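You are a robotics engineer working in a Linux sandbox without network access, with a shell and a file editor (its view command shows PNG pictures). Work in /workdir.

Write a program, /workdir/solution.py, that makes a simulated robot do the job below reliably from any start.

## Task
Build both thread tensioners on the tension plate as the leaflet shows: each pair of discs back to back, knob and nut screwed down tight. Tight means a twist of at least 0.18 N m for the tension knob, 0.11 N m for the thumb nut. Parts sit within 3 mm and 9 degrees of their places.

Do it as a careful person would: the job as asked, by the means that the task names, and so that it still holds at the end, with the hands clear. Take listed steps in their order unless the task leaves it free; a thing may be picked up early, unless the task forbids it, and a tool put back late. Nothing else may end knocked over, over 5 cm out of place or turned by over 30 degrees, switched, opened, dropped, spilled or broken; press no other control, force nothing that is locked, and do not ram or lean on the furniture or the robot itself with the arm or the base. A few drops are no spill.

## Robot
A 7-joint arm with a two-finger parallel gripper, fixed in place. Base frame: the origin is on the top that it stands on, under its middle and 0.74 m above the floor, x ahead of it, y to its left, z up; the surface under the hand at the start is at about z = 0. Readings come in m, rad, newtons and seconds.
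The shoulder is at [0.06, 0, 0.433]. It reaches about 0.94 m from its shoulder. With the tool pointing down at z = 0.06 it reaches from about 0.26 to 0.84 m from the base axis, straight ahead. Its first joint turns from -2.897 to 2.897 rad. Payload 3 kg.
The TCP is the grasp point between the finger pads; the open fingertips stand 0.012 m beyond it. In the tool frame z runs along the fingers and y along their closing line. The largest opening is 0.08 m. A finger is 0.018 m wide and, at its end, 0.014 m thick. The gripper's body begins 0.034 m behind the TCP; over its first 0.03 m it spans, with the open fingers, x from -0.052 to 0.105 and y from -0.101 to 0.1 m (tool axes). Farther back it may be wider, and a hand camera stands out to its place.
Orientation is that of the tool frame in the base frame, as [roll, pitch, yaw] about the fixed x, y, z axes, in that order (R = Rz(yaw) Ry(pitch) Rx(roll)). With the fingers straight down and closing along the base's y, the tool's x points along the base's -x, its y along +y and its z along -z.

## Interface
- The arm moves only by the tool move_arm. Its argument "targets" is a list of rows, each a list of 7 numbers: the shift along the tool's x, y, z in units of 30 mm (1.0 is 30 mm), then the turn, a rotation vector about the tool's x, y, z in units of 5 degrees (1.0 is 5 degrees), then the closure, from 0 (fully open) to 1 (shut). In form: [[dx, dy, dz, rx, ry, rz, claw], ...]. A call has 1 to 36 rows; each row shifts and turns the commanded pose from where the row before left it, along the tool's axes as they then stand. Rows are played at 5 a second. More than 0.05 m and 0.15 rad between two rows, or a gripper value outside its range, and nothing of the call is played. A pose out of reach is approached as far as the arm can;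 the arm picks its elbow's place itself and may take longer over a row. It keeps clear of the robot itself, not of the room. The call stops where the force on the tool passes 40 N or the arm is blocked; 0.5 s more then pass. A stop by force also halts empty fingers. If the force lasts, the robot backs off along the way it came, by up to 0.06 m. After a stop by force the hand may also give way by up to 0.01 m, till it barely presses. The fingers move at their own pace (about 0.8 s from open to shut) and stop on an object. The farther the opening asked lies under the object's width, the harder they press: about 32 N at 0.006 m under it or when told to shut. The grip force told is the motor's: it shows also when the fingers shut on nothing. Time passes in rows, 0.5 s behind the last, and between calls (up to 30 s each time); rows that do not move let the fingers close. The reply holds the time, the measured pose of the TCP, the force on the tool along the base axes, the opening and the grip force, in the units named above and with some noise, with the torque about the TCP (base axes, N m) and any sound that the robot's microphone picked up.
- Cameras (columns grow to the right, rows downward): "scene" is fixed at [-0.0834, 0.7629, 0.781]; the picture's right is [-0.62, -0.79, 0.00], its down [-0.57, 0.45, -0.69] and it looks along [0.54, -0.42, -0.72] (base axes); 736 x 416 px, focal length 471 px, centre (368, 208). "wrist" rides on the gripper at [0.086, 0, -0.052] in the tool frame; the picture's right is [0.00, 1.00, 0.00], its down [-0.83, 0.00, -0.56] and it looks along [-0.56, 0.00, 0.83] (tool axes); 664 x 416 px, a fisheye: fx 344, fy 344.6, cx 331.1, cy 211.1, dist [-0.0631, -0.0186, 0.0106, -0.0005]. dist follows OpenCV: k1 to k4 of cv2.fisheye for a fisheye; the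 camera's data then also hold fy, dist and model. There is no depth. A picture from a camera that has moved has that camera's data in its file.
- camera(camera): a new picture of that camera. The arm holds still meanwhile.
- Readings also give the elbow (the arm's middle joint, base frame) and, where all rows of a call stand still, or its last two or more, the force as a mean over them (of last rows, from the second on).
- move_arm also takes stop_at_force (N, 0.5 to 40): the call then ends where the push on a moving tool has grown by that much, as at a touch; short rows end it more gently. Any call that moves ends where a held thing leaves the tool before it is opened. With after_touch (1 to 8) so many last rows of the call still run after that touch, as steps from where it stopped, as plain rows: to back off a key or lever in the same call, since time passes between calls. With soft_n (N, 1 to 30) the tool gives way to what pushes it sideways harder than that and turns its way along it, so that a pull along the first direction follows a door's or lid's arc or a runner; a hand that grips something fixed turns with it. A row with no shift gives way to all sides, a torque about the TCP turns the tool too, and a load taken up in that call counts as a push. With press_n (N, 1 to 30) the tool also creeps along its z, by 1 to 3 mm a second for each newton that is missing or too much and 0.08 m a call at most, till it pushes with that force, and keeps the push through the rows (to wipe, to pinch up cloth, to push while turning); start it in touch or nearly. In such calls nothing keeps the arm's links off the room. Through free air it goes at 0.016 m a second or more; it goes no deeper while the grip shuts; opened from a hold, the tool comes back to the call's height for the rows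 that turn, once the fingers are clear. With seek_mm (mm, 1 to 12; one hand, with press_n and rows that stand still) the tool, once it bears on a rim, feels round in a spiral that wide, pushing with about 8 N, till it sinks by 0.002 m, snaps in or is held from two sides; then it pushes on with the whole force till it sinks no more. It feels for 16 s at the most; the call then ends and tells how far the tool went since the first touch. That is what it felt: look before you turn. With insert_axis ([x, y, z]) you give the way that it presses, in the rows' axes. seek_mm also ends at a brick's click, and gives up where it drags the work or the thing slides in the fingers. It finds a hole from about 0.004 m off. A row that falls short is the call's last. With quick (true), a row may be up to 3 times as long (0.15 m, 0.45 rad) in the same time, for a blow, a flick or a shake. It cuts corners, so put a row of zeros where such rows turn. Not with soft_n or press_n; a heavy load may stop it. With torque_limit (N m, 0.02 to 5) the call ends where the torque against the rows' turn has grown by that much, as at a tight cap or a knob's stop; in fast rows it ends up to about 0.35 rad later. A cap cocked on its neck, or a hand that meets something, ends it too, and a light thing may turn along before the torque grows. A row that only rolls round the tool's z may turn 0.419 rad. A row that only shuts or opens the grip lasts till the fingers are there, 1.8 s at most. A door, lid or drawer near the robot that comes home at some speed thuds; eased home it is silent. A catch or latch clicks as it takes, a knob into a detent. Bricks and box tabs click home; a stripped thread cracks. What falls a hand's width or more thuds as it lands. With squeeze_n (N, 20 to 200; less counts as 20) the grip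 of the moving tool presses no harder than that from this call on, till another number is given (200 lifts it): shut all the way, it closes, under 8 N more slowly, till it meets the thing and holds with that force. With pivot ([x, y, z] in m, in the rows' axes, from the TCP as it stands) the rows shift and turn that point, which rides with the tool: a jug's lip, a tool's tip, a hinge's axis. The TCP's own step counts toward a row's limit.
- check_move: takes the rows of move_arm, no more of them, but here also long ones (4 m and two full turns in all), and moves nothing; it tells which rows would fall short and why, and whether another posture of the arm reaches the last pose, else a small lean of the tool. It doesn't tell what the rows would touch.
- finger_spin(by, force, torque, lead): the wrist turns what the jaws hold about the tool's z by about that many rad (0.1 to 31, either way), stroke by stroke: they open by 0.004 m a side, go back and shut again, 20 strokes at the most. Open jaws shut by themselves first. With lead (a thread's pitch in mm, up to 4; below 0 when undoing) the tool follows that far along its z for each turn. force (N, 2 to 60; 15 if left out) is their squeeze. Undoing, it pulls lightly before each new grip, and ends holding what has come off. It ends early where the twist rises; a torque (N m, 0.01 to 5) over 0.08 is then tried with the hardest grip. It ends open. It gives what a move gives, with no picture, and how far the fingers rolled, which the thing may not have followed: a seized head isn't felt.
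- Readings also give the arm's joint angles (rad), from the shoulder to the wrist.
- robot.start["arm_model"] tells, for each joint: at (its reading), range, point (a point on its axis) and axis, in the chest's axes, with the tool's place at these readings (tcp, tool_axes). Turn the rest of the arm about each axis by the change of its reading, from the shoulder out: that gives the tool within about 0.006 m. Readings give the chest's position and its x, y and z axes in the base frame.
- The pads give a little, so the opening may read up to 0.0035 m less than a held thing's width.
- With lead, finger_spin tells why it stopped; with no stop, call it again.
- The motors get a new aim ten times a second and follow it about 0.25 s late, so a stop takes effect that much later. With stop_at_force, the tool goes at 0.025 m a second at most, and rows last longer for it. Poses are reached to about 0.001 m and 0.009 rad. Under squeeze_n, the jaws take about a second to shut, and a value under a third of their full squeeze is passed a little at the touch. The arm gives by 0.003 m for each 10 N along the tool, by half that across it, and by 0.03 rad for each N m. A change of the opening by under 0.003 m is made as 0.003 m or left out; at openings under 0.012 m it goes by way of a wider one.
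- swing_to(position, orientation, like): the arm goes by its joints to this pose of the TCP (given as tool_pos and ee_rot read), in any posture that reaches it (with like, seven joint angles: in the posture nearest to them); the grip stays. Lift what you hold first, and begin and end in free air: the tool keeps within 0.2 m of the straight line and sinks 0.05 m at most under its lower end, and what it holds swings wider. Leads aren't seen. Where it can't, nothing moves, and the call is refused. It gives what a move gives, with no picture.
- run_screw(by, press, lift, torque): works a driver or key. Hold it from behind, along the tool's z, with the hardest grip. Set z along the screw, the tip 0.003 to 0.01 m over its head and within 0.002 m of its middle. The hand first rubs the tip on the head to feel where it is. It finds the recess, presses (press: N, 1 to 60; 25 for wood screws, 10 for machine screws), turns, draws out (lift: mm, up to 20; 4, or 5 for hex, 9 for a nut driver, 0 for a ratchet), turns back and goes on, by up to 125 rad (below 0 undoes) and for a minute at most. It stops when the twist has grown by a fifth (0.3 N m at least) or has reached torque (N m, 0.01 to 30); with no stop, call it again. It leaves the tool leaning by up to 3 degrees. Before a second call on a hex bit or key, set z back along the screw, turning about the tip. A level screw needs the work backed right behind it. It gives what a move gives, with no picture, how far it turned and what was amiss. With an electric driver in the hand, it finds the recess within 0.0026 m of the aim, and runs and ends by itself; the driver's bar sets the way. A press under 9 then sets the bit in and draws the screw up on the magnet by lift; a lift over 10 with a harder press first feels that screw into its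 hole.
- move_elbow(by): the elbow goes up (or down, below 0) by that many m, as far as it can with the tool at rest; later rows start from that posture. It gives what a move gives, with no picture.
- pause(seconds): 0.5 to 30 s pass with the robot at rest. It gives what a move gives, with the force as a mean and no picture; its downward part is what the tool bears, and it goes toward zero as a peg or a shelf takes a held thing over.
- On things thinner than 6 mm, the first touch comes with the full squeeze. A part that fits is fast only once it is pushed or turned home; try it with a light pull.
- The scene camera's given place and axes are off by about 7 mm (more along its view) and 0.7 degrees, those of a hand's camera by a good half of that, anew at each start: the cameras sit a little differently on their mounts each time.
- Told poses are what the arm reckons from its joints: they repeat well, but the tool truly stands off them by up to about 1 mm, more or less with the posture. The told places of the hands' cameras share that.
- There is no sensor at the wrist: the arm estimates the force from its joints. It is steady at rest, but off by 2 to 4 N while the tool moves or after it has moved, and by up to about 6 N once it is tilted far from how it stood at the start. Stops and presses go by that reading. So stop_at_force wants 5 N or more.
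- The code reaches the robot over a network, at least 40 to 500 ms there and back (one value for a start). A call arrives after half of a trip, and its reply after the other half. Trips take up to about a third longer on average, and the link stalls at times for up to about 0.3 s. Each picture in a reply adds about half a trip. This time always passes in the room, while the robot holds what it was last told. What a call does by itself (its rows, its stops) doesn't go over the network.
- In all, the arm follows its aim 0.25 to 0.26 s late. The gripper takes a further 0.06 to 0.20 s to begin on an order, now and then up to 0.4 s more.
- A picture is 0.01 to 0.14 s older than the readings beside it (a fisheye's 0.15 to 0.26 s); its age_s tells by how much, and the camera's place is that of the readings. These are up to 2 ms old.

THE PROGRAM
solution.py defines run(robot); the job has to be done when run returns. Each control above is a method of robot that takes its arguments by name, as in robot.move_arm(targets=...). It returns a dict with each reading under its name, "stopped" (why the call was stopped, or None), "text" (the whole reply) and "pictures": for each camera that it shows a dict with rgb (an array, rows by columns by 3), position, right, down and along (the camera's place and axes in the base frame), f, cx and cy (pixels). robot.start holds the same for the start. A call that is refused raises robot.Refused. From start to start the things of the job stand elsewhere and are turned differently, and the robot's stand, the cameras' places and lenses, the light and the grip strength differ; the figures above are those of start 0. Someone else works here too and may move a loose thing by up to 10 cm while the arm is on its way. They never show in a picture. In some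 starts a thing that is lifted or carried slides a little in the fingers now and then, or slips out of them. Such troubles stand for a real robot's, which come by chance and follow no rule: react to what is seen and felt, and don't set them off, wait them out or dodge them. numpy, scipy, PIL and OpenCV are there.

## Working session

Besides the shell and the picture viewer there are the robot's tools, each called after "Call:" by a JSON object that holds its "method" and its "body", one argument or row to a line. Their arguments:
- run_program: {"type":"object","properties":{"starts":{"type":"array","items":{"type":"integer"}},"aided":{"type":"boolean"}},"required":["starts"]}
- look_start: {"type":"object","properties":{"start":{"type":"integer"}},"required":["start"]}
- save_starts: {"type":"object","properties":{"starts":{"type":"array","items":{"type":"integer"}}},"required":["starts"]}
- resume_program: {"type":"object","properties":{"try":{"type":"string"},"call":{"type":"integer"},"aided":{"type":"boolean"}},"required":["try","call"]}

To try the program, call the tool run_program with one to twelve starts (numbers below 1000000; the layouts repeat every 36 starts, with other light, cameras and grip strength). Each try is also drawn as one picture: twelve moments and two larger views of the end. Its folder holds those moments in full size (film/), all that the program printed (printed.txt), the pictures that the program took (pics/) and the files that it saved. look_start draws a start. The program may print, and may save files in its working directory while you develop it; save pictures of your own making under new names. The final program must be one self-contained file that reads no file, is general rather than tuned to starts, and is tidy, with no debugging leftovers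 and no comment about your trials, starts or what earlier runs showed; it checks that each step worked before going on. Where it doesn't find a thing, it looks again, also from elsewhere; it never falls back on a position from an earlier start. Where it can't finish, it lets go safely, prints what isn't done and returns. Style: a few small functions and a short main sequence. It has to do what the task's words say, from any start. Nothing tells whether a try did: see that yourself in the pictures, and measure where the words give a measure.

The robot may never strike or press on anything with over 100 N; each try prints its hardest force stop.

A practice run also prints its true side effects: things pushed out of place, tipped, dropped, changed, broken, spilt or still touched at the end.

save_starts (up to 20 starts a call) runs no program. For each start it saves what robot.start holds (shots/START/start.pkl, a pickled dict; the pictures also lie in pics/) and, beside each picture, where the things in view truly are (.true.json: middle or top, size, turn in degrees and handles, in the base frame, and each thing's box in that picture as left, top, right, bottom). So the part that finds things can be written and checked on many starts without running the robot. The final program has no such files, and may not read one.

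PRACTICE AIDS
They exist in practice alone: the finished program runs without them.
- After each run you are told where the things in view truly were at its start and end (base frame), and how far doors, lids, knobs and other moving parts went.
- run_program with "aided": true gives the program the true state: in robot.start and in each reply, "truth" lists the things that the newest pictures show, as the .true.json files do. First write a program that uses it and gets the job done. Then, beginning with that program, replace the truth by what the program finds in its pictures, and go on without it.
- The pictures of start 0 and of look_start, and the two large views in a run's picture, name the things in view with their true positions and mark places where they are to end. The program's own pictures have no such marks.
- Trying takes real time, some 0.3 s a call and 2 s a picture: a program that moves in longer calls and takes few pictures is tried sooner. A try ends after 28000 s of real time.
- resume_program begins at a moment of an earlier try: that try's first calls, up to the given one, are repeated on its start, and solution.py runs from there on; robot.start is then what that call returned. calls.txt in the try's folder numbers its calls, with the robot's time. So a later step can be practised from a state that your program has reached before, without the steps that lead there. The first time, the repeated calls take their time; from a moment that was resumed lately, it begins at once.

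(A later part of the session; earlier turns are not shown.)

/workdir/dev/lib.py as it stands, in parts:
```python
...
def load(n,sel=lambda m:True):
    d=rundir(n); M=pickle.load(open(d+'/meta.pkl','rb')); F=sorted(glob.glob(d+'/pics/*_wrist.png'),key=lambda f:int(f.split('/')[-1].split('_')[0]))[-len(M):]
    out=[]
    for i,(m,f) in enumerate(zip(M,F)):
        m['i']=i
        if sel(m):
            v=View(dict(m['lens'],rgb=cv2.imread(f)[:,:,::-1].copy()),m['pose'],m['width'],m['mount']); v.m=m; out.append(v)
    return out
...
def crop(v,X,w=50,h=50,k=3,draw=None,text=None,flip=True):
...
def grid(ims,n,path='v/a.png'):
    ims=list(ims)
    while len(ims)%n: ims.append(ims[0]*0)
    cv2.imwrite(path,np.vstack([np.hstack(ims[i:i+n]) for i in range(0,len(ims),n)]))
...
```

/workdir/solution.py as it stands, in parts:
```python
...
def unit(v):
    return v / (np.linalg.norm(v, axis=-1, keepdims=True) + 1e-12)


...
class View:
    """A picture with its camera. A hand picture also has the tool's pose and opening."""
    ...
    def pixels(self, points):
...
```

Call:
{"method": "run_program", "body": {
  "starts": [225,226,227,228,229,230,231,232]
}}

```text
start 225: the program ran to its end; ended at 911 s after 470 calls; force stops 0; side effects: none; picture: runs/043_start225/film.png
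truly, at the start (base frame, m): felt washer middle [0.264, -0.102, 0.021], turned -134.0 degrees; large tension disc middle [0.359, -0.002, 0.017], turned -134.0 degrees; large tension disc middle [0.566, 0.284, 0.021], turned -135.0 degrees; pressure collar middle [0.261, -0.004, 0.023], turned -134.0 degrees; large coil spring middle [0.474, 0.33, 0.008], turned 3.0 degrees; scale ring middle [0.326, 0.185, 0.006], turned -90.0 degrees; small tension disc middle [0.665, 0.283, 0.017], turned -135.0 degrees; small tension disc middle [0.309, 0.046, 0.021], turned -134.0 degrees; small coil spring middle [0.578, 0.215, 0.012], turned 131.0 degrees; tension knob middle [0.409, -0.093, 0.011], turned 156.0 degrees; thumb nut middle [0.805, 0.374, 0.009], turned -1.0 degrees
truly, at the end (base frame, m): large tension disc middle [0.442, 0.11, 0.044], turned -74.0 degrees; large tension disc middle [0.441, 0.11, 0.05], turned -120.0 degrees; pressure collar middle [0.442, 0.11, 0.054], turned -134.0 degrees; scale ring middle [0.442, 0.109, 0.08], turned -104.0 degrees; small tension disc middle [0.498, 0.167, 0.039], turned 180.0 degrees; small tension disc middle [0.498, 0.166, 0.045], turned -135.0 degrees; small coil spring middle [0.499, 0.167, 0.056], turned 131.0 degrees; tension knob middle [0.442, 0.11, 0.097], turned -164.0 degrees; thumb nut middle [0.498, 0.166, 0.077], turned -95.0 degrees; leaflet middle [0.679, 0.048, 0.133], turned -144.0 degrees; peg board middle [0.64, 0.308, 0.012], turned -135.0 degrees; peg board middle [0.286, -0.028, 0.012], turned -134.0 degrees
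Both tensioners are built and tight.

start 226: the program ran to its end; ended at 899 s after 473 calls; force stops 0; side effects: none; picture: runs/043_start226/film.png
truly, at the start (base frame, m): felt washer middle [0.305, -0.148, 0.021], turned -135.0 degrees; large tension disc middle [0.402, -0.05, 0.017], turned -135.0 degrees; large tension disc middle [0.61, 0.253, 0.021], turned -145.0 degrees; pressure collar middle [0.304, -0.049, 0.023], turned -135.0 degrees; large coil spring middle [0.466, 0.248, 0.008], turned 0.0 degrees; scale ring middle [0.315, -0.244, 0.006], turned 17.0 degrees; small tension disc middle [0.707, 0.236, 0.017], turned -145.0 degrees; small tension disc middle [0.353, -0.001, 0.021], turned -135.0 degrees; small coil spring middle [0.733, 0.251, 0.014], turned 133.0 degrees; tension knob middle [0.282, 0.098, 0.011], turned 90.0 degrees; thumb nut middle [0.555, 0.451, 0.009], turned 34.0 degrees
truly, at the end (base frame, m): large tension disc middle [0.477, 0.074, 0.044], turned -120.0 degrees; large tension disc middle [0.478, 0.074, 0.05], turned -160.0 degrees; pressure collar middle [0.477, 0.074, 0.054], turned -90.0 degrees; scale ring middle [0.478, 0.074, 0.08], turned 123.0 degrees; small tension disc middle [0.534, 0.131, 0.039], turned 95.0 degrees; small tension disc middle [0.533, 0.131, 0.045], turned -136.0 degrees; small coil spring middle [0.534, 0.131, 0.056], turned 169.0 degrees; tension knob middle [0.477, 0.074, 0.097], turned -140.0 degrees; thumb nut middle [0.534, 0.131, 0.077], turned 39.0 degrees; leaflet middle [0.714, -0.064, 0.133], turned -125.0 degrees; peg board middle [0.687, 0.264, 0.012], turned -145.0 degrees; peg board middle [0.329, -0.074, 0.012], turned -135.0 degrees
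Both tensioners are built and tight.

start 227: the program ran to its end; ended at 946 s after 451 calls; force stops 0; side effects: none; picture: runs/043_start227/film.png
truly, at the start (base frame, m): felt washer middle [0.291, -0.046, 0.021], turned -167.0 degrees; large tension disc middle [0.426, -0.015, 0.017], turned -167.0 degrees; large tension disc middle [0.621, 0.43, 0.021], turned -148.0 degrees; pressure collar middle [0.343, 0.038, 0.023], turned -167.0 degrees; large coil spring middle [0.593, 0.323, 0.008], turned -140.0 degrees; scale ring middle [0.252, -0.094, 0.006], turned -33.0 degrees; small tension disc middle [0.716, 0.407, 0.017], turned -148.0 degrees; small tension disc middle [0.41, 0.053, 0.021], turned -167.0 degrees; small coil spring middle [0.759, 0.206, 0.012], turned -17.0 degrees; tension knob middle [0.436, 0.143, 0.011], turned -165.0 degrees; thumb nut middle [0.62, 0.124, 0.009], turned -29.0 degrees; peg board middle [0.351, 0.004, 0.012], turned -167.0 degrees; leaflet middle [0.725, -0.042, 0.133], turned -144.0 degrees
truly, at the end (base frame, m): large tension disc middle [0.549, 0.145, 0.044], turned -167.0 degrees; large tension disc middle [0.548, 0.145, 0.05], turned 152.0 degrees; pressure collar middle [0.548, 0.145, 0.054], turned -118.0 degrees; scale ring middle [0.548, 0.145, 0.08], turned -16.0 degrees; small tension disc middle [0.605, 0.201, 0.039], turned -103.0 degrees; small tension disc middle [0.604, 0.202, 0.045], turned -123.0 degrees; small coil spring middle [0.605, 0.201, 0.056], turned 13.0 degrees; tension knob middle [0.548, 0.145, 0.097], turned 172.0 degrees; thumb nut middle [0.605, 0.202, 0.077], turned 28.0 degrees; leaflet middle [0.725, -0.042, 0.133], turned -144.0 degrees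; peg board middle [0.698, 0.437, 0.012], turned -148.0 degrees; peg board middle [0.351, 0.004, 0.012], turned -167.0 degrees
Both tensioners are built and tight.

start 228: the program ran to its end; ended at 847 s after 441 calls; force stops 0; side effects: none; picture: runs/043_start228/film.png
truly, at the start (base frame, m): felt washer middle [0.009, -0.28, 0.021], turned 180.0 degrees; large tension disc middle [0.147, -0.28, 0.017], turned 180.0 degrees; large tension disc middle [0.524, -0.266, 0.021], turned 177.0 degrees; pressure collar middle [0.078, -0.21, 0.023], turned 180.0 degrees; large coil spring middle [0.626, -0.364, 0.016], turned 46.0 degrees; scale ring middle [0.14, -0.386, 0.006], turned -36.0 degrees; small tension disc middle [0.589, -0.34, 0.017], turned 177.0 degrees; small tension disc middle [0.147, -0.21, 0.021], turned 180.0 degrees; small coil spring middle [0.543, -0.205, 0.012], turned 47.0 degrees; tension knob middle [0.346, -0.35, 0.011], turned 10.0 degrees; thumb nut middle [0.535, -0.44, 0.009], turned -28.0 degrees
truly, at the end (base frame, m): large tension disc middle [0.29, -0.285, 0.044], turned -150.0 degrees; large tension disc middle [0.29, -0.284, 0.05], turned 148.0 degrees; pressure collar middle [0.289, -0.285, 0.054], turned -119.0 degrees; scale ring middle [0.29, -0.286, 0.08], turned -24.0 degrees; small tension disc middle [0.37, -0.284, 0.039], turned 71.0 degrees; small tension disc middle [0.37, -0.285, 0.045], turned -166.0 degrees; small coil spring middle [0.37, -0.284, 0.056], turned 47.0 degrees; tension knob middle [0.29, -0.285, 0.097], turned 4.0 degrees; thumb nut middle [0.37, -0.285, 0.077], turned -37.0 degrees; peg board middle [0.591, -0.305, 0.012], turned 176.0 degrees; leaflet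 middle [0.268, -0.56, 0.133], turned 171.0 degrees; peg board middle [0.078, -0.245, 0.012], turned 180.0 degrees
Both tensioners are built and tight.

start 229: the program ran to its end; ended at 1019 s after 535 calls; force stops 0; side effects: none; picture: runs/043_start229/film.png
truly, at the start (base frame, m): felt washer middle [0.259, 0.003, 0.021], turned -163.0 degrees; large tension disc middle [0.391, 0.043, 0.017], turned -163.0 degrees; large tension disc middle [0.546, 0.482, 0.021], turned -152.0 degrees; pressure collar middle [0.305, 0.09, 0.023], turned -163.0 degrees; large coil spring middle [0.646, 0.583, 0.007], turned 28.0 degrees; scale ring middle [0.387, 0.167, 0.006], turned -153.0 degrees; small tension disc middle [0.639, 0.452, 0.017], turned -152.0 degrees; small tension disc middle [0.371, 0.11, 0.021], turned -163.0 degrees; small coil spring middle [0.361, 0.255, 0.012], turned 147.0 degrees; tension knob middle [0.546, 0.183, 0.011], turned 24.0 degrees; thumb nut middle [0.735, 0.361, 0.009], turned -6.0 degrees
truly, at the end (base frame, m): large tension disc middle [0.478, 0.216, 0.044], turned -118.0 degrees; large tension disc middle [0.477, 0.215, 0.05], turned -122.0 degrees; pressure collar middle [0.477, 0.216, 0.054], turned -134.0 degrees; scale ring middle [0.478, 0.215, 0.08], turned -168.0 degrees; small tension disc middle [0.533, 0.272, 0.039], turned -107.0 degrees; small tension disc middle [0.534, 0.272, 0.045], turned -88.0 degrees; small coil spring middle [0.533, 0.272, 0.056], turned -168.0 degrees; tension knob middle [0.477, 0.216, 0.097], turned 16.0 degrees; thumb nut middle [0.534, 0.272, 0.077], turned 37.0 degrees; peg board middle [0.623, 0.483, 0.012], turned -152.0 degrees; leaflet middle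 [0.686, 0.017, 0.133], turned -137.0 degrees; peg board middle [0.315, 0.057, 0.012], turned -163.0 degrees
Setback with the large spring: the held thing left the tool; the commanded pose is now the measured one
Both tensioners are built and tight.

start 230: the program ran to its end; ended at 858 s after 436 calls; force stops 0; side effects: none; picture: runs/043_start230/film.png
truly, at the start (base frame, m): felt washer middle [0.091, 0.406, 0.021], turned 165.0 degrees; large tension disc middle [0.224, 0.37, 0.017], turned 165.0 degrees; large tension disc middle [0.647, 0.352, 0.021], turned 172.0 degrees; pressure collar middle [0.176, 0.456, 0.023], turned 165.0 degrees; large coil spring middle [0.571, 0.2, 0.008], turned -163.0 degrees; scale ring middle [0.39, 0.213, 0.006], turned -89.0 degrees; small tension disc middle [0.705, 0.273, 0.017], turned 172.0 degrees; small tension disc middle [0.243, 0.438, 0.021], turned 165.0 degrees; small coil spring middle [0.415, 0.384, 0.012], turned -150.0 degrees; tension knob middle [0.252, 0.216, 0.011], turned 130.0 degrees; thumb nut middle [0.466, 0.195, 0.009], turned 46.0 degrees; peg board middle [0.167, 0.422, 0.012], turned 165.0 degrees
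truly, at the end (base frame, m): large tension disc middle [0.39, 0.315, 0.044], turned 150.0 degrees; large tension disc middle [0.39, 0.315, 0.05], turned 137.0 degrees; pressure collar middle [0.39, 0.315, 0.054], turned 149.0 degrees; scale ring middle [0.39, 0.315, 0.08], turned -90.0 degrees; small tension disc middle [0.47, 0.315, 0.039], turned -144.0 degrees; small tension disc middle [0.47, 0.315, 0.045], turned 119.0 degrees; small coil spring middle [0.47, 0.314, 0.056], turned -165.0 degrees; tension knob middle [0.39, 0.315, 0.097], turned 126.0 degrees; thumb nut middle [0.47, 0.315, 0.077], turned 105.0 degrees; leaflet middle [0.46, 0.023, 0.133], turned -173.0 degrees; peg board middle [0.71, 0.308, 0.012], turned 172.0 degrees; peg board middle [0.167, 0.422, 0.012], turned 165.0 degrees
Both tensioners are built and tight.

start 231: the program ran to its end; ended at 1490 s after 752 calls; force stops 0; side effects: none; picture: runs/043_start231/film.png
truly, at the start (base frame, m): felt washer middle [0.265, -0.1, 0.021], turned -135.0 degrees; large tension disc middle [0.363, -0.003, 0.017], turned -135.0 degrees; large tension disc middle [0.565, 0.283, 0.021], turned -132.0 degrees; pressure collar middle [0.265, -0.002, 0.023], turned -135.0 degrees; large coil spring middle [0.548, 0.472, 0.008], turned -149.0 degrees; scale ring middle [0.199, 0.096, 0.006], turned -117.0 degrees; small tension disc middle [0.663, 0.288, 0.017], turned -132.0 degrees; small tension disc middle [0.314, 0.046, 0.021], turned -135.0 degrees; small coil spring middle [0.508, 0.094, 0.012], turned -115.0 degrees; tension knob middle [0.211, -0.2, 0.011], turned -32.0 degrees; thumb nut middle [0.772, 0.443, 0.009], turned -151.0 degrees; peg board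 middle [0.637, 0.311, 0.012], turned -132.0 degrees; leaflet middle [0.61, -0.031, 0.133], turned -127.0 degrees
truly, at the end (base frame, m): large tension disc middle [0.406, 0.145, 0.044], turned -90.0 degrees; large tension disc middle [0.406, 0.145, 0.05], turned -102.0 degrees; pressure collar middle [0.406, 0.145, 0.054], turned -135.0 degrees; scale ring middle [0.407, 0.145, 0.08], turned -101.0 degrees; small tension disc middle [0.463, 0.201, 0.039], turned -63.0 degrees; small tension disc middle [0.463, 0.202, 0.045], turned -75.0 degrees; small coil spring middle [0.463, 0.201, 0.056], turned -115.0 degrees; tension knob middle [0.407, 0.145, 0.097], turned 77.0 degrees; thumb nut middle [0.463, 0.202, 0.077], turned 78.0 degrees; leaflet middle [0.61, -0.031, 0.133], turned -127.0 degrees; peg board middle [0.637, 0.311, 0.012], turned -132.0 degrees; peg board middle [0.289, -0.027, 0.012], turned -135.0 degrees
Setback with the thumb nut: the held thing left the tool; the commanded pose is now the measured one
Setback with the large spring: the large spring is no longer where it was
Both tensioners are built and tight.

start 232: the program ran to its end; ended at 869 s after 444 calls; force stops 0; side effects: none; picture: runs/043_start232/film.png
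truly, at the start (base frame, m): felt washer middle [0.213, 0.328, 0.021], turned -176.0 degrees; large tension disc middle [0.351, 0.339, 0.017], turned -176.0 degrees; large tension disc middle [0.72, 0.294, 0.021], turned -165.0 degrees; pressure collar middle [0.277, 0.403, 0.023], turned -176.0 degrees; large coil spring middle [0.57, 0.251, 0.008], turned -62.0 degrees; scale ring middle [0.253, 0.218, 0.006], turned 151.0 degrees; small tension disc middle [0.805, 0.245, 0.017], turned -165.0 degrees; small tension disc middle [0.346, 0.409, 0.021], turned -176.0 degrees; small coil spring middle [0.62, 0.437, 0.012], turned -60.0 degrees; tension knob middle [0.45, 0.394, 0.011], turned 60.0 degrees; thumb nut middle [0.668, 0.406, 0.009], turned -147.0 degrees; leaflet middle [0.455, 0.037, 0.133], turned 177.0 degrees; peg board middle [0.279, 0.368, 0.012], turned -176.0 degrees
truly, at the end (base frame, m): large tension disc middle [0.49, 0.314, 0.044], turned 169.0 degrees; large tension disc middle [0.49, 0.315, 0.05], turned -105.0 degrees; pressure collar middle [0.49, 0.315, 0.054], turned 138.0 degrees; scale ring middle [0.491, 0.315, 0.08], turned 164.0 degrees; small tension disc middle [0.569, 0.315, 0.039], turned 69.0 degrees; small tension disc middle [0.569, 0.315, 0.045], turned 138.0 degrees; small coil spring middle [0.57, 0.315, 0.056], turned -60.0 degrees; tension knob middle [0.49, 0.315, 0.097], turned 22.0 degrees; thumb nut middle [0.57, 0.315, 0.077], turned -141.0 degrees; peg board middle [0.796, 0.279, 0.012], turned -165.0 degrees; leaflet middle [0.455, 0.037, 0.133], turned 177.0 degrees; peg board middle [0.279, 0.368, 0.012], turned -176.0 degrees
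Both tensioners are built and tight.
```

View /workdir/runs/043_start231/film.png

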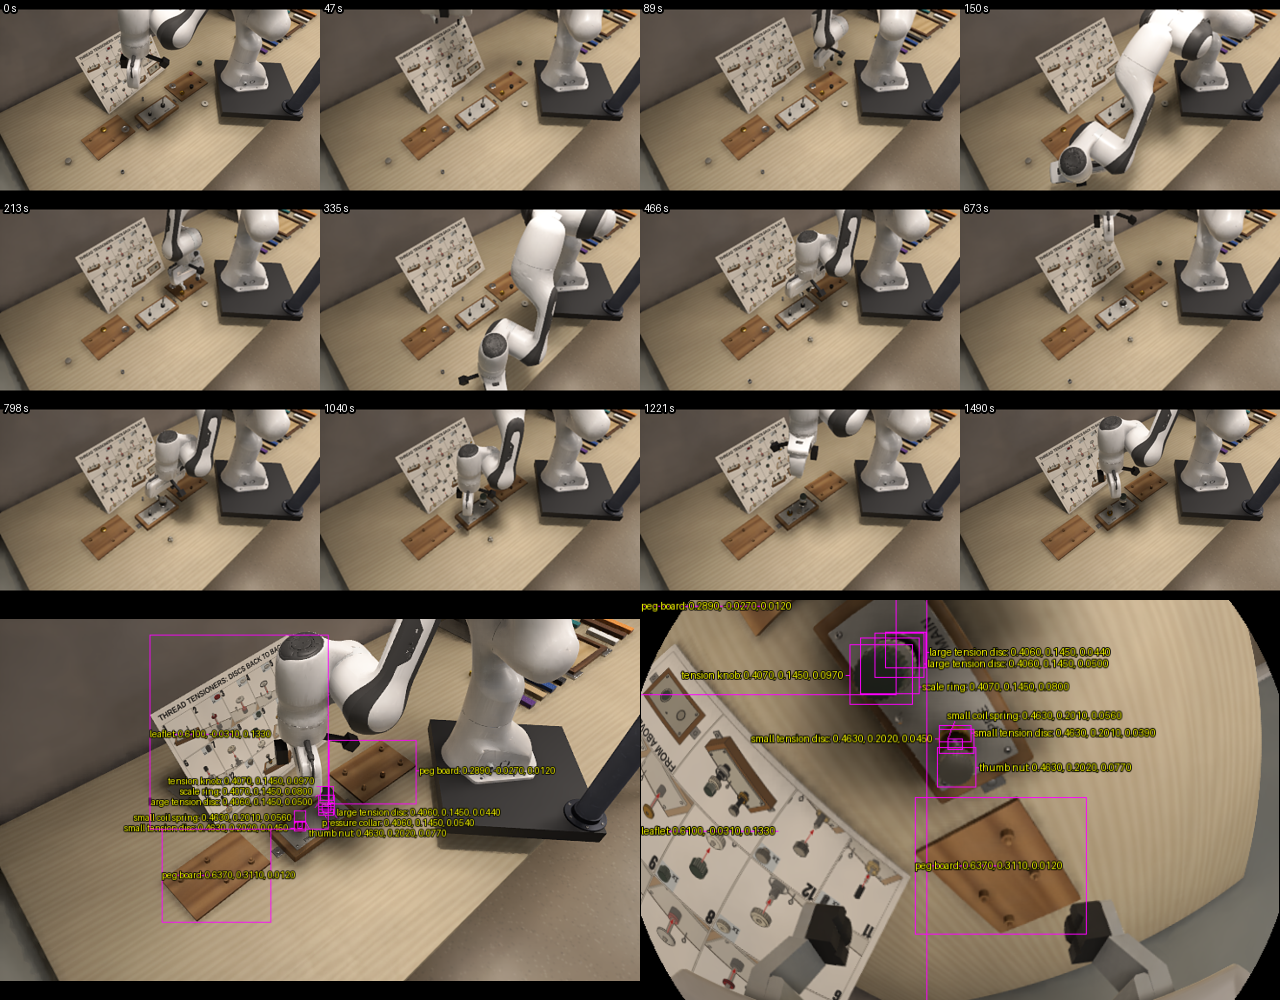

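Call:
{"method": "run_program", "body": {
  "starts": [233,234,235,236,237,238,239,247]
}}

```text
start 233: the program ran to its end; ended at 872 s after 437 calls; force stops 0; side effects: none; picture: runs/044_start233/film.png
truly, at the start (base frame, m): felt washer middle [0.305, -0.148, 0.021], turned -135.0 degrees; large tension disc middle [0.402, -0.05, 0.017], turned -135.0 degrees; large tension disc middle [0.644, 0.233, 0.021], turned -135.0 degrees; pressure collar middle [0.304, -0.049, 0.023], turned -135.0 degrees; large coil spring middle [0.502, 0.212, 0.008], turned 44.0 degrees; scale ring middle [0.322, -0.24, 0.006], turned -21.0 degrees; small tension disc middle [0.742, 0.232, 0.017], turned -135.0 degrees; small tension disc middle [0.353, -0.001, 0.021], turned -135.0 degrees; small coil spring middle [0.738, 0.429, 0.012], turned 28.0 degrees; tension knob middle [0.294, 0.04, 0.011], turned -17.0 degrees; thumb nut middle [0.44, 0.342, 0.009], turned 32.0 degrees; peg board middle [0.717, 0.257, 0.012], turned -135.0 degrees; leaflet middle [0.705, -0.032, 0.133], turned -131.0 degrees
truly, at the end (base frame, m): large tension disc middle [0.477, 0.074, 0.044], turned -90.0 degrees; large tension disc middle [0.477, 0.074, 0.05], turned -120.0 degrees; pressure collar middle [0.477, 0.074, 0.054], turned -77.0 degrees; scale ring middle [0.477, 0.075, 0.08], turned 82.0 degrees; small tension disc middle [0.534, 0.131, 0.039], turned -180.0 degrees; small tension disc middle [0.534, 0.13, 0.045], turned -120.0 degrees; small coil spring middle [0.535, 0.131, 0.056], turned 14.0 degrees; tension knob middle [0.477, 0.074, 0.097], turned -83.0 degrees; thumb nut middle [0.534, 0.131, 0.077], turned 71.0 degrees; leaflet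 middle [0.705, -0.032, 0.133], turned -131.0 degrees; peg board middle [0.717, 0.257, 0.012], turned -135.0 degrees; peg board middle [0.329, -0.074, 0.012], turned -135.0 degrees
Both tensioners are built and tight.

start 234: the program ran to its end; ended at 1137 s after 581 calls; force stops 0; side effects: none; picture: runs/044_start234/film.png
truly, at the start (base frame, m): felt washer middle [0.23, -0.136, 0.021], turned -107.0 degrees; large tension disc middle [0.271, -0.004, 0.017], turned -107.0 degrees; large tension disc middle [0.237, 0.43, 0.021], turned -97.0 degrees; pressure collar middle [0.184, -0.049, 0.023], turned -107.0 degrees; large coil spring middle [0.295, 0.449, 0.016], turned 15.0 degrees; scale ring middle [0.395, -0.058, 0.006], turned -14.0 degrees; small tension disc middle [0.315, 0.49, 0.017], turned -97.0 degrees; small tension disc middle [0.205, 0.017, 0.021], turned -107.0 degrees; small coil spring middle [0.401, 0.515, 0.012], turned -158.0 degrees; tension knob middle [0.158, 0.17, 0.011], turned -18.0 degrees; thumb nut middle [0.195, 0.351, 0.009], turned -28.0 degrees; leaflet middle [0.503, 0.226, 0.133], turned -85.0 degrees; peg board middle [0.28, 0.494, 0.012], turned -97.0 degrees
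truly, at the end (base frame, m): large tension disc middle [0.285, 0.189, 0.044], turned 45.0 degrees; large tension disc middle [0.286, 0.19, 0.05], turned -112.0 degrees; pressure collar middle [0.285, 0.19, 0.054], turned -77.0 degrees; scale ring middle [0.286, 0.19, 0.08], turned -15.0 degrees; small tension disc middle [0.286, 0.27, 0.039], turned 143.0 degrees; small tension disc middle [0.286, 0.27, 0.045], turned -74.0 degrees; small coil spring middle [0.284, 0.27, 0.056], turned -174.0 degrees; tension knob middle [0.285, 0.19, 0.097], turned -11.0 degrees; thumb nut middle [0.285, 0.27, 0.077], turned -19.0 degrees; leaflet middle [0.503, 0.226, 0.133], turned -85.0 degrees; peg board middle [0.28, 0.494, 0.012], turned -97.0 degrees; peg board middle [0.217, -0.059, 0.012], turned -107.0 degrees
Setback with the lower large disc: the held thing left the tool; the commanded pose is now the measured one
Setback with the scale ring: the scale ring is no longer where it was
Both tensioners are built and tight.

start 235: the program ran to its end; ended at 1120 s after 504 calls; force stops 0; side effects: none; picture: runs/044_start235/film.png
truly, at the start (base frame, m): felt washer middle [0.354, -0.179, 0.021], turned -120.0 degrees; large tension disc middle [0.422, -0.059, 0.017], turned -120.0 degrees; large tension disc middle [0.571, 0.315, 0.021], turned -127.0 degrees; pressure collar middle [0.327, -0.085, 0.023], turned -120.0 degrees; large coil spring middle [0.775, 0.41, 0.008], turned -177.0 degrees; scale ring middle [0.421, -0.161, 0.006], turned -106.0 degrees; small tension disc middle [0.668, 0.328, 0.017], turned -127.0 degrees; small tension disc middle [0.361, -0.025, 0.021], turned -120.0 degrees; small coil spring middle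 [0.56, 0.193, 0.006], turned 35.0 degrees; tension knob middle [0.271, 0.085, 0.011], turned 138.0 degrees; thumb nut middle [0.711, 0.117, 0.009], turned -122.0 degrees
truly, at the end (base frame, m): large tension disc middle [0.477, 0.075, 0.044], turned -90.0 degrees; large tension disc middle [0.477, 0.074, 0.05], turned -142.0 degrees; scale ring middle [0.477, 0.074, 0.08], turned -59.0 degrees; small tension disc middle [0.534, 0.131, 0.039], turned -82.0 degrees; small tension disc middle [0.533, 0.131, 0.045], turned -134.0 degrees; small coil spring middle [0.534, 0.131, 0.056], turned 61.0 degrees; tension knob middle [0.477, 0.074, 0.097], turned -91.0 degrees; thumb nut middle [0.534, 0.131, 0.077], turned -113.0 degrees; peg board middle [0.64, 0.349, 0.012], turned -127.0 degrees; leaflet middle [0.607, -0.183, 0.133], turned -133.0 degrees; peg board middle [0.357, -0.102, 0.012], turned -120.0 degrees
Both tensioners are built and tight.

start 236: the program ran to its end; ended at 988 s after 503 calls; force stops 0; side effects: none; picture: runs/044_start236/film.png
truly, at the start (base frame, m): felt washer middle [0.259, -0.178, 0.021], turned -154.0 degrees; large tension disc middle [0.384, -0.118, 0.017], turned -154.0 degrees; large tension disc middle [0.602, 0.248, 0.021], turned -135.0 degrees; pressure collar middle [0.291, -0.085, 0.023], turned -154.0 degrees; large coil spring middle [0.605, 0.15, 0.008], turned -146.0 degrees; scale ring middle [0.192, -0.129, 0.011], turned -2.0 degrees; small tension disc middle [0.7, 0.248, 0.017], turned -135.0 degrees; small tension disc middle [0.353, -0.055, 0.021], turned -154.0 degrees; small coil spring middle [0.533, 0.283, 0.012], turned -61.0 degrees; tension knob middle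 [0.434, 0.224, 0.011], turned 122.0 degrees; thumb nut middle [0.83, 0.268, 0.009], turned -73.0 degrees
truly, at the end (base frame, m): large tension disc middle [0.477, 0.074, 0.044], turned -80.0 degrees; large tension disc middle [0.478, 0.075, 0.05], turned -120.0 degrees; pressure collar middle [0.477, 0.074, 0.054], turned -79.0 degrees; scale ring middle [0.478, 0.075, 0.08], turned -35.0 degrees; small tension disc middle [0.534, 0.131, 0.039], turned -180.0 degrees; small tension disc middle [0.534, 0.131, 0.045], turned -139.0 degrees; small coil spring middle [0.535, 0.131, 0.056], turned -76.0 degrees; tension knob middle [0.477, 0.074, 0.097], turned 8.0 degrees; thumb nut middle [0.534, 0.131, 0.077], turned -47.0 degrees; peg board middle [0.675, 0.272, 0.012], turned -135.0 degrees; leaflet middle [0.723, -0.059, 0.133], turned -146.0 degrees; peg board middle [0.306, -0.116, 0.012], turned -154.0 degrees
Both tensioners are built and tight.

start 237: the program ran to its end; ended at 1208 s after 602 calls; force stops 0; side effects: none; picture: runs/044_start237/film.png
truly, at the start (base frame, m): felt washer middle [0.142, 0.387, 0.021], turned -175.0 degrees; large tension disc middle [0.279, 0.399, 0.017], turned -175.0 degrees; large tension disc middle [0.601, 0.309, 0.021], turned 179.0 degrees; pressure collar middle [0.204, 0.463, 0.023], turned -175.0 degrees; large coil spring middle [0.44, 0.227, 0.008], turned 45.0 degrees; scale ring middle [0.167, 0.188, 0.006], turned 171.0 degrees; small tension disc middle [0.669, 0.238, 0.017], turned 179.0 degrees; small tension disc middle [0.273, 0.469, 0.021], turned -175.0 degrees; small coil spring middle [0.658, 0.213, 0.013], turned -23.0 degrees; tension knob middle [0.345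, 0.489, 0.011], turned -174.0 degrees; thumb nut middle [0.641, 0.428, 0.009], turned 20.0 degrees; peg board middle [0.208, 0.428, 0.012], turned -175.0 degrees
truly, at the end (base frame, m): large tension disc middle [0.39, 0.315, 0.044], turned 170.0 degrees; large tension disc middle [0.39, 0.314, 0.05], turned -136.0 degrees; pressure collar middle [0.391, 0.315, 0.054], turned -174.0 degrees; scale ring middle [0.389, 0.315, 0.08], turned 153.0 degrees; small tension disc middle [0.47, 0.314, 0.039], turned 179.0 degrees; small tension disc middle [0.47, 0.315, 0.045], turned 140.0 degrees; small coil spring middle [0.47, 0.314, 0.056], turned 34.0 degrees; tension knob middle [0.39, 0.315, 0.097], turned -139.0 degrees; thumb nut middle [0.47, 0.315, 0.077], turned 106.0 degrees; peg board middle [0.669, 0.273, 0.012], turned 179.0 degrees; leaflet middle [0.466, 0.037, 0.133], turned -164.0 degrees; peg board middle [0.208, 0.428, 0.012], turned -175.0 degrees
Setback with the tension knob: the tension knob did not come up
Both tensioners are built and tight.

start 238: the program ran to its end; ended at 1335 s after 582 calls; force stops 0; side effects: none; picture: runs/044_start238/film.png
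truly, at the start (base frame, m): felt washer middle [0.297, -0.131, 0.021], turned -103.0 degrees; large tension disc middle [0.328, 0.003, 0.017], turned -103.0 degrees; large tension disc middle [0.628, 0.273, 0.021], turned -137.0 degrees; pressure collar middle [0.244, -0.048, 0.023], turned -103.0 degrees; large coil spring middle [0.811, 0.287, 0.007], turned -134.0 degrees; scale ring middle [0.342, 0.033, 0.015], turned -23.0 degrees; small tension disc middle [0.726, 0.27, 0.017], turned -137.0 degrees; small tension disc middle [0.26, 0.019, 0.021], turned -103.0 degrees; small coil spring middle [0.611, 0.163, 0.012], turned 170.0 degrees; tension knob middle [0.21, -0.141, 0.019], turned -111.0 degrees; thumb nut middle [0.542, 0.376, 0.009], turned 151.0 degrees; leaflet middle [0.679, -0.083, 0.133], turned -150.0 degrees; peg board middle [0.278, -0.056, 0.012], turned -103.0 degrees
truly, at the end (base frame, m): large tension disc middle [0.477, 0.075, 0.044], turned -44.0 degrees; large tension disc middle [0.477, 0.074, 0.05], turned -121.0 degrees; pressure collar middle [0.477, 0.074, 0.054], turned -43.0 degrees; scale ring middle [0.478, 0.074, 0.08], turned 141.0 degrees; small tension disc middle [0.534, 0.131, 0.039], turned 167.0 degrees; small tension disc middle [0.534, 0.131, 0.045], turned 90.0 degrees; small coil spring middle [0.533, 0.13, 0.056], turned 171.0 degrees; tension knob middle [0.477, 0.074, 0.097], turned 91.0 degrees; thumb nut middle [0.534, 0.131, 0.077], turned -170.0 degrees; leaflet middle [0.679, -0.083, 0.133], turned -150.0 degrees; peg board middle [0.702, 0.295, 0.012], turned -137.0 degrees; peg board middle [0.278, -0.056, 0.012], turned -103.0 degrees
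Setback with the upper small disc: the held thing left the tool; the commanded pose is now the measured one
Both tensioners are built and tight.

start 239: the program ran to its end; ended at 896 s after 414 calls; force stops 0; side effects: none; picture: runs/044_start239/film.png
truly, at the start (base frame, m): felt washer middle [0.305, 0.091, 0.021], turned 118.0 degrees; large tension disc middle [0.369, -0.031, 0.017], turned 118.0 degrees; large tension disc middle [0.579, -0.314, 0.021], turned 138.0 degrees; pressure collar middle [0.399, 0.063, 0.023], turned 118.0 degrees; large coil spring middle [0.727, -0.488, 0.008], turned 57.0 degrees; scale ring middle [0.338, 0.139, 0.014], turned -105.0 degrees; small tension disc middle [0.584, -0.413, 0.017], turned 138.0 degrees; small tension disc middle [0.431, 0.002, 0.021], turned 118.0 degrees; small coil spring middle [0.676, -0.454, 0.02], turned 169.0 degrees; tension knob middle [0.457, -0.333, 0.011], turned -16.0 degrees; thumb nut middle [0.679, -0.234, 0.009], turned -36.0 degrees; leaflet middle [0.235, -0.422, 0.133], turned 145.0 degrees
truly, at the end (base frame, m): large tension disc middle [0.428, -0.194, 0.044], turned 118.0 degrees; large tension disc middle [0.427, -0.194, 0.05], turned 153.0 degrees; pressure collar middle [0.427, -0.194, 0.054], turned 45.0 degrees; scale ring middle [0.427, -0.194, 0.08], turned -151.0 degrees; small tension disc middle [0.485, -0.251, 0.039], turned 138.0 degrees; small tension disc middle [0.484, -0.251, 0.045], turned 73.0 degrees; small coil spring middle [0.484, -0.252, 0.056], turned 124.0 degrees; tension knob middle [0.428, -0.194, 0.097], turned -7.0 degrees; thumb nut middle [0.484, -0.251, 0.077], turned 21.0 degrees; peg board middle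 [0.608, -0.387, 0.012], turned 138.0 degrees; leaflet middle [0.235, -0.422, 0.133], turned 145.0 degrees; peg board middle [0.368, 0.047, 0.012], turned 118.0 degrees
Both tensioners are built and tight.

start 247: the program ran to its end; ended at 1113 s after 509 calls; force stops 0; side effects: none; picture: runs/044_start247/film.png
truly, at the start (base frame, m): felt washer middle [0.238, 0.387, 0.021], turned 160.0 degrees; large tension disc middle [0.368, 0.34, 0.017], turned 160.0 degrees; large tension disc middle [0.722, 0.355, 0.021], turned 180.0 degrees; pressure collar middle [0.327, 0.43, 0.023], turned 160.0 degrees; large coil spring middle [0.642, 0.42, 0.008], turned -31.0 degrees; scale ring middle [0.442, 0.381, 0.006], turned -45.0 degrees; small tension disc middle [0.79, 0.284, 0.017], turned 180.0 degrees; small tension disc middle [0.391, 0.406, 0.021], turned 160.0 degrees; small coil spring middle [0.52, 0.441, 0.012], turned -15.0 degrees; tension knob middle [0.154, 0.322, 0.011], turned 178.0 degrees; thumb nut middle [0.881, 0.125, 0.009], turned -104.0 degrees; leaflet middle [0.575, 0.075, 0.133], turned -171.0 degrees
truly, at the end (base frame, m): large tension disc middle [0.49, 0.315, 0.044], turned 160.0 degrees; large tension disc middle [0.49, 0.315, 0.05], turned -151.0 degrees; pressure collar middle [0.49, 0.315, 0.054], turned 159.0 degrees; scale ring middle [0.49, 0.315, 0.08], turned -45.0 degrees; small tension disc middle [0.569, 0.315, 0.039], turned -30.0 degrees; small tension disc middle [0.57, 0.316, 0.045], turned 115.0 degrees; small coil spring middle [0.57, 0.316, 0.056], turned -60.0 degrees; tension knob middle [0.49, 0.315, 0.097], turned 158.0 degrees; thumb nut middle [0.57, 0.315, 0.077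], turned -61.0 degrees; leaflet middle [0.57, 0.035, 0.133], turned -180.0 degrees; peg board middle [0.79, 0.319, 0.012], turned 180.0 degrees; peg board middle [0.315, 0.397, 0.012], turned 160.0 degrees
Both tensioners are built and tight.
```

```bash
cd /workdir && export OMP_NUM_THREADS=1 && cat > dev/t56.py <<'E'
exec(open('/workdir/dev/lib.py').read())
P={225:(.442,.11,.498,.166),226:(.477,.074,.534,.131),227:(.548,.145,.605,.201),228:(.29,-.285,.37,-.285),229:(.477,.216,.534,.272),230:(.39,.315,.47,.315),231:(.406,.145,.463,.201),232:(.49,.315,.57,.315),
233:(.477,.074,.534,.131),234:(.285,.19,.285,.27),235:(.477,.074,.534,.131),236:(.477,.074,.534,.131),237:(.39,.315,.47,.315),238:(.477,.074,.534,.131),239:(.428,-.194,.484,-.251),247:(.49,.315,.57,.315)}
ims=[]
for s,p in P.items():
    d=glob.glob(f'runs/04[34]_start{s}')[0]; F=sorted(glob.glob(d+'/pics/*_wrist.json'))
    for X,k in ((np.r_[p[:2],.072],.0912),(np.r_[p[2:],.058],.0742)):
        for f in F[::-1]:
            j=json.load(open(f)); v=View(dict(j,rgb=cv2.imread(f[:-4]+'png')[:,:,::-1].copy())); r=v.place-np.r_[X[:2],k]
            if np.linalg.norm(r)<.18 and abs(v.pixels(X)[0]-j['cx'])<14 and unit(r)[2]<.85: break
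        ims.append(crop(v,X,50,75,2,text=s,flip=False))
grid(ims,8)
E
timeout 200 python3 dev/t56.py; cmp solution.py runs/044_start247/solution.py && cmp solution.py runs/043_start225/solution.py && echo same; grep -n "#" solution.py | cut -c1-170; grep -n "print(\|truth\|open(" solution.py
```

```text
same
13:# ---------------------------------------------------------------- the kit and the robot (m, rad)
26:# Lengths along a part's axis count from the middle of its band. The mouths are the ends of its bore.
27:# A hue is log(red / blue) and log(red * blue / green ** 2); wall tells how well the band's side shows.
47:# A post's lead is its thread's pitch in mm; its torque (N m) lies well above what the task calls tight.
70:FAIR, SURE = 0.31, 0.44                 # scores of a possible and of a certain match
71:FAIR_CHANGE, SURE_CHANGE = 0.08, 0.14   # the same for the change of tint that a newly mounted part makes
72:WINDOW = 320                            # side of the square of pixels in which a part is matched
88:# ---------------------------------------------------------------- geometry
89:# A pose is [x, y, z, heading, pitch, roll]. The hand camera looks along the heading, and a
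90:# positive pitch raises it. A footing is [x, y, yaw] on the table.
137:# ---------------------------------------------------------------- pictures
209:# An outline is an array of rows [point, direction] along the edges that a thing shows.
290:# ---------------------------------------------------------------- finding the fixed things
417:# ---------------------------------------------------------------- finding the parts
418:# A part's centre is the middle of the band that the fingers take; its axis points up once mounted.
607:# ---------------------------------------------------------------- the room around the arm
749:# ---------------------------------------------------------------- moving
917:# ---------------------------------------------------------------- getting to know the place
1014:# ---------------------------------------------------------------- keeping track of the parts
1100:# ---------------------------------------------------------------- planning the handling
1101:# A hold gives a part's centre and axis in the tool's axes, and the pose in which it was taken.
1102:# A way is a pose, the shift that backs the tool out of it, and the posture at the end of that shift.
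1278:# ---------------------------------------------------------------- handling the parts
1564:            print(f"Setback with the {kind.name}: {trouble}")
1592:        print(f"Giving up: {trouble}")
1594:    print(f"Not done: {', '.join(missing)}." if missing else "Both tensioners are built and tight.")
```

View /workdir/v/a.png

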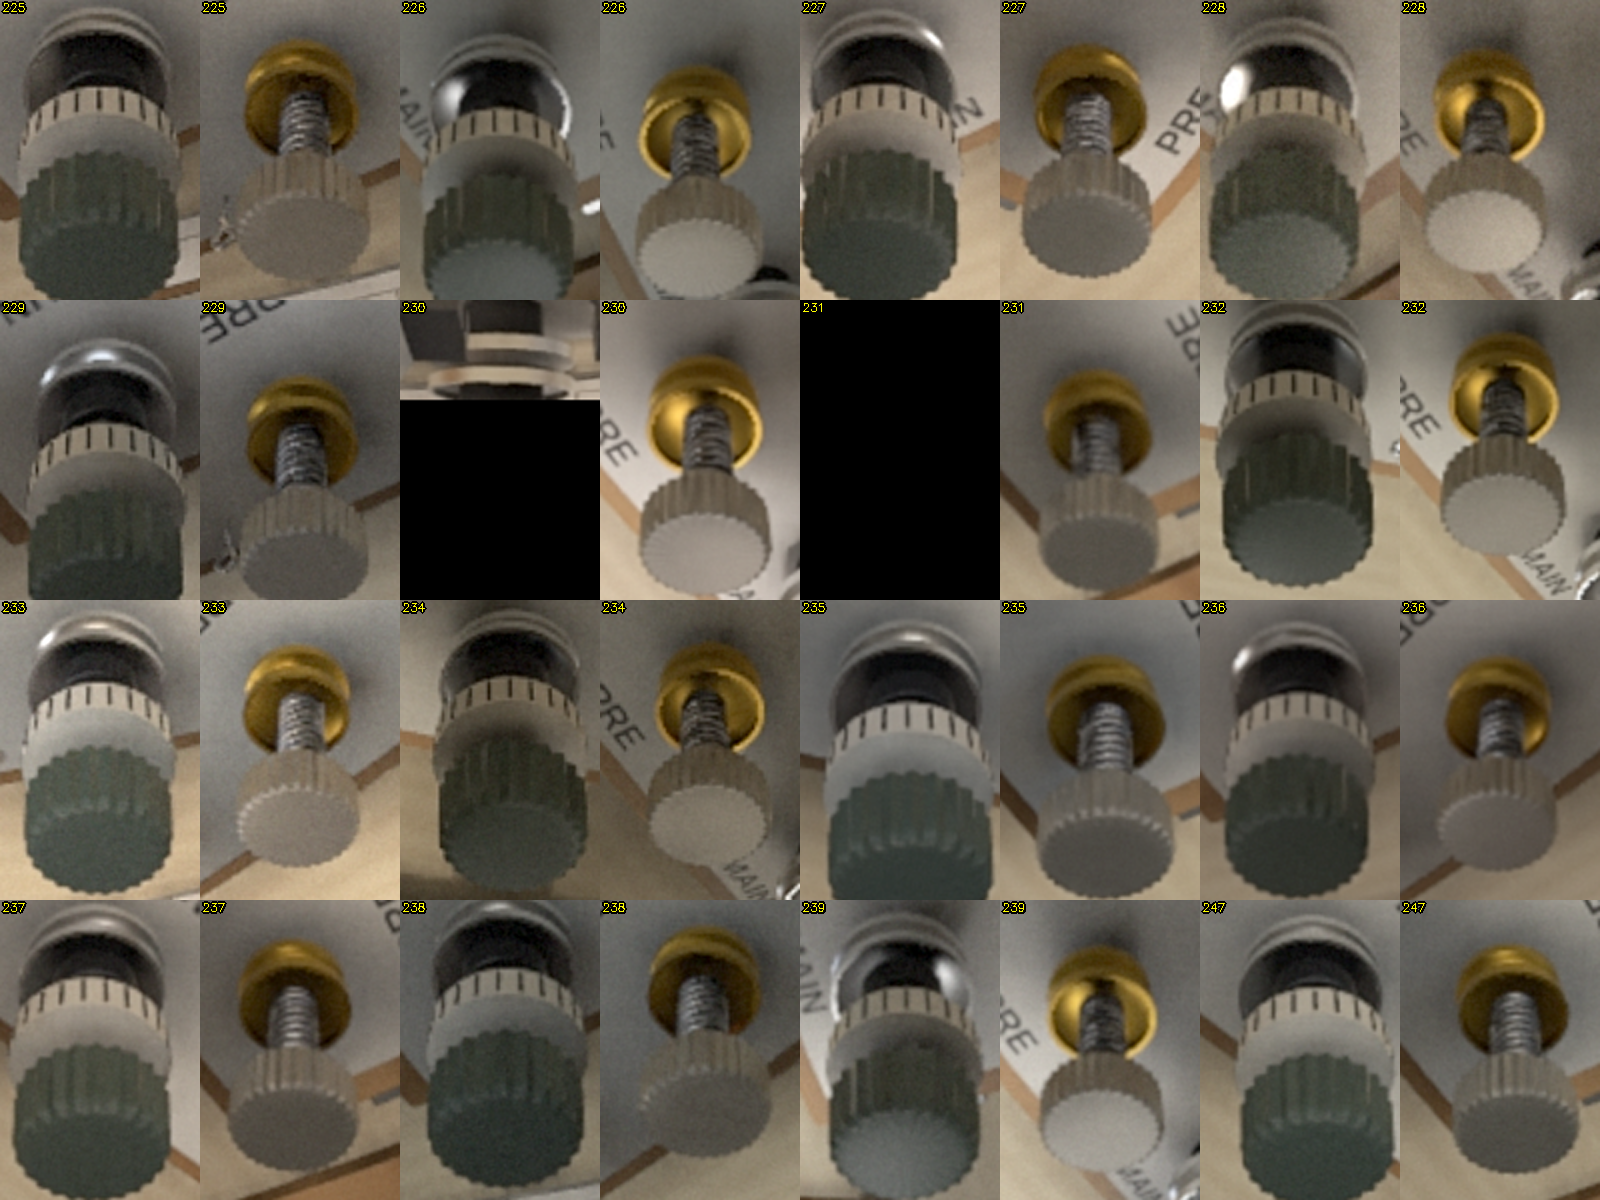

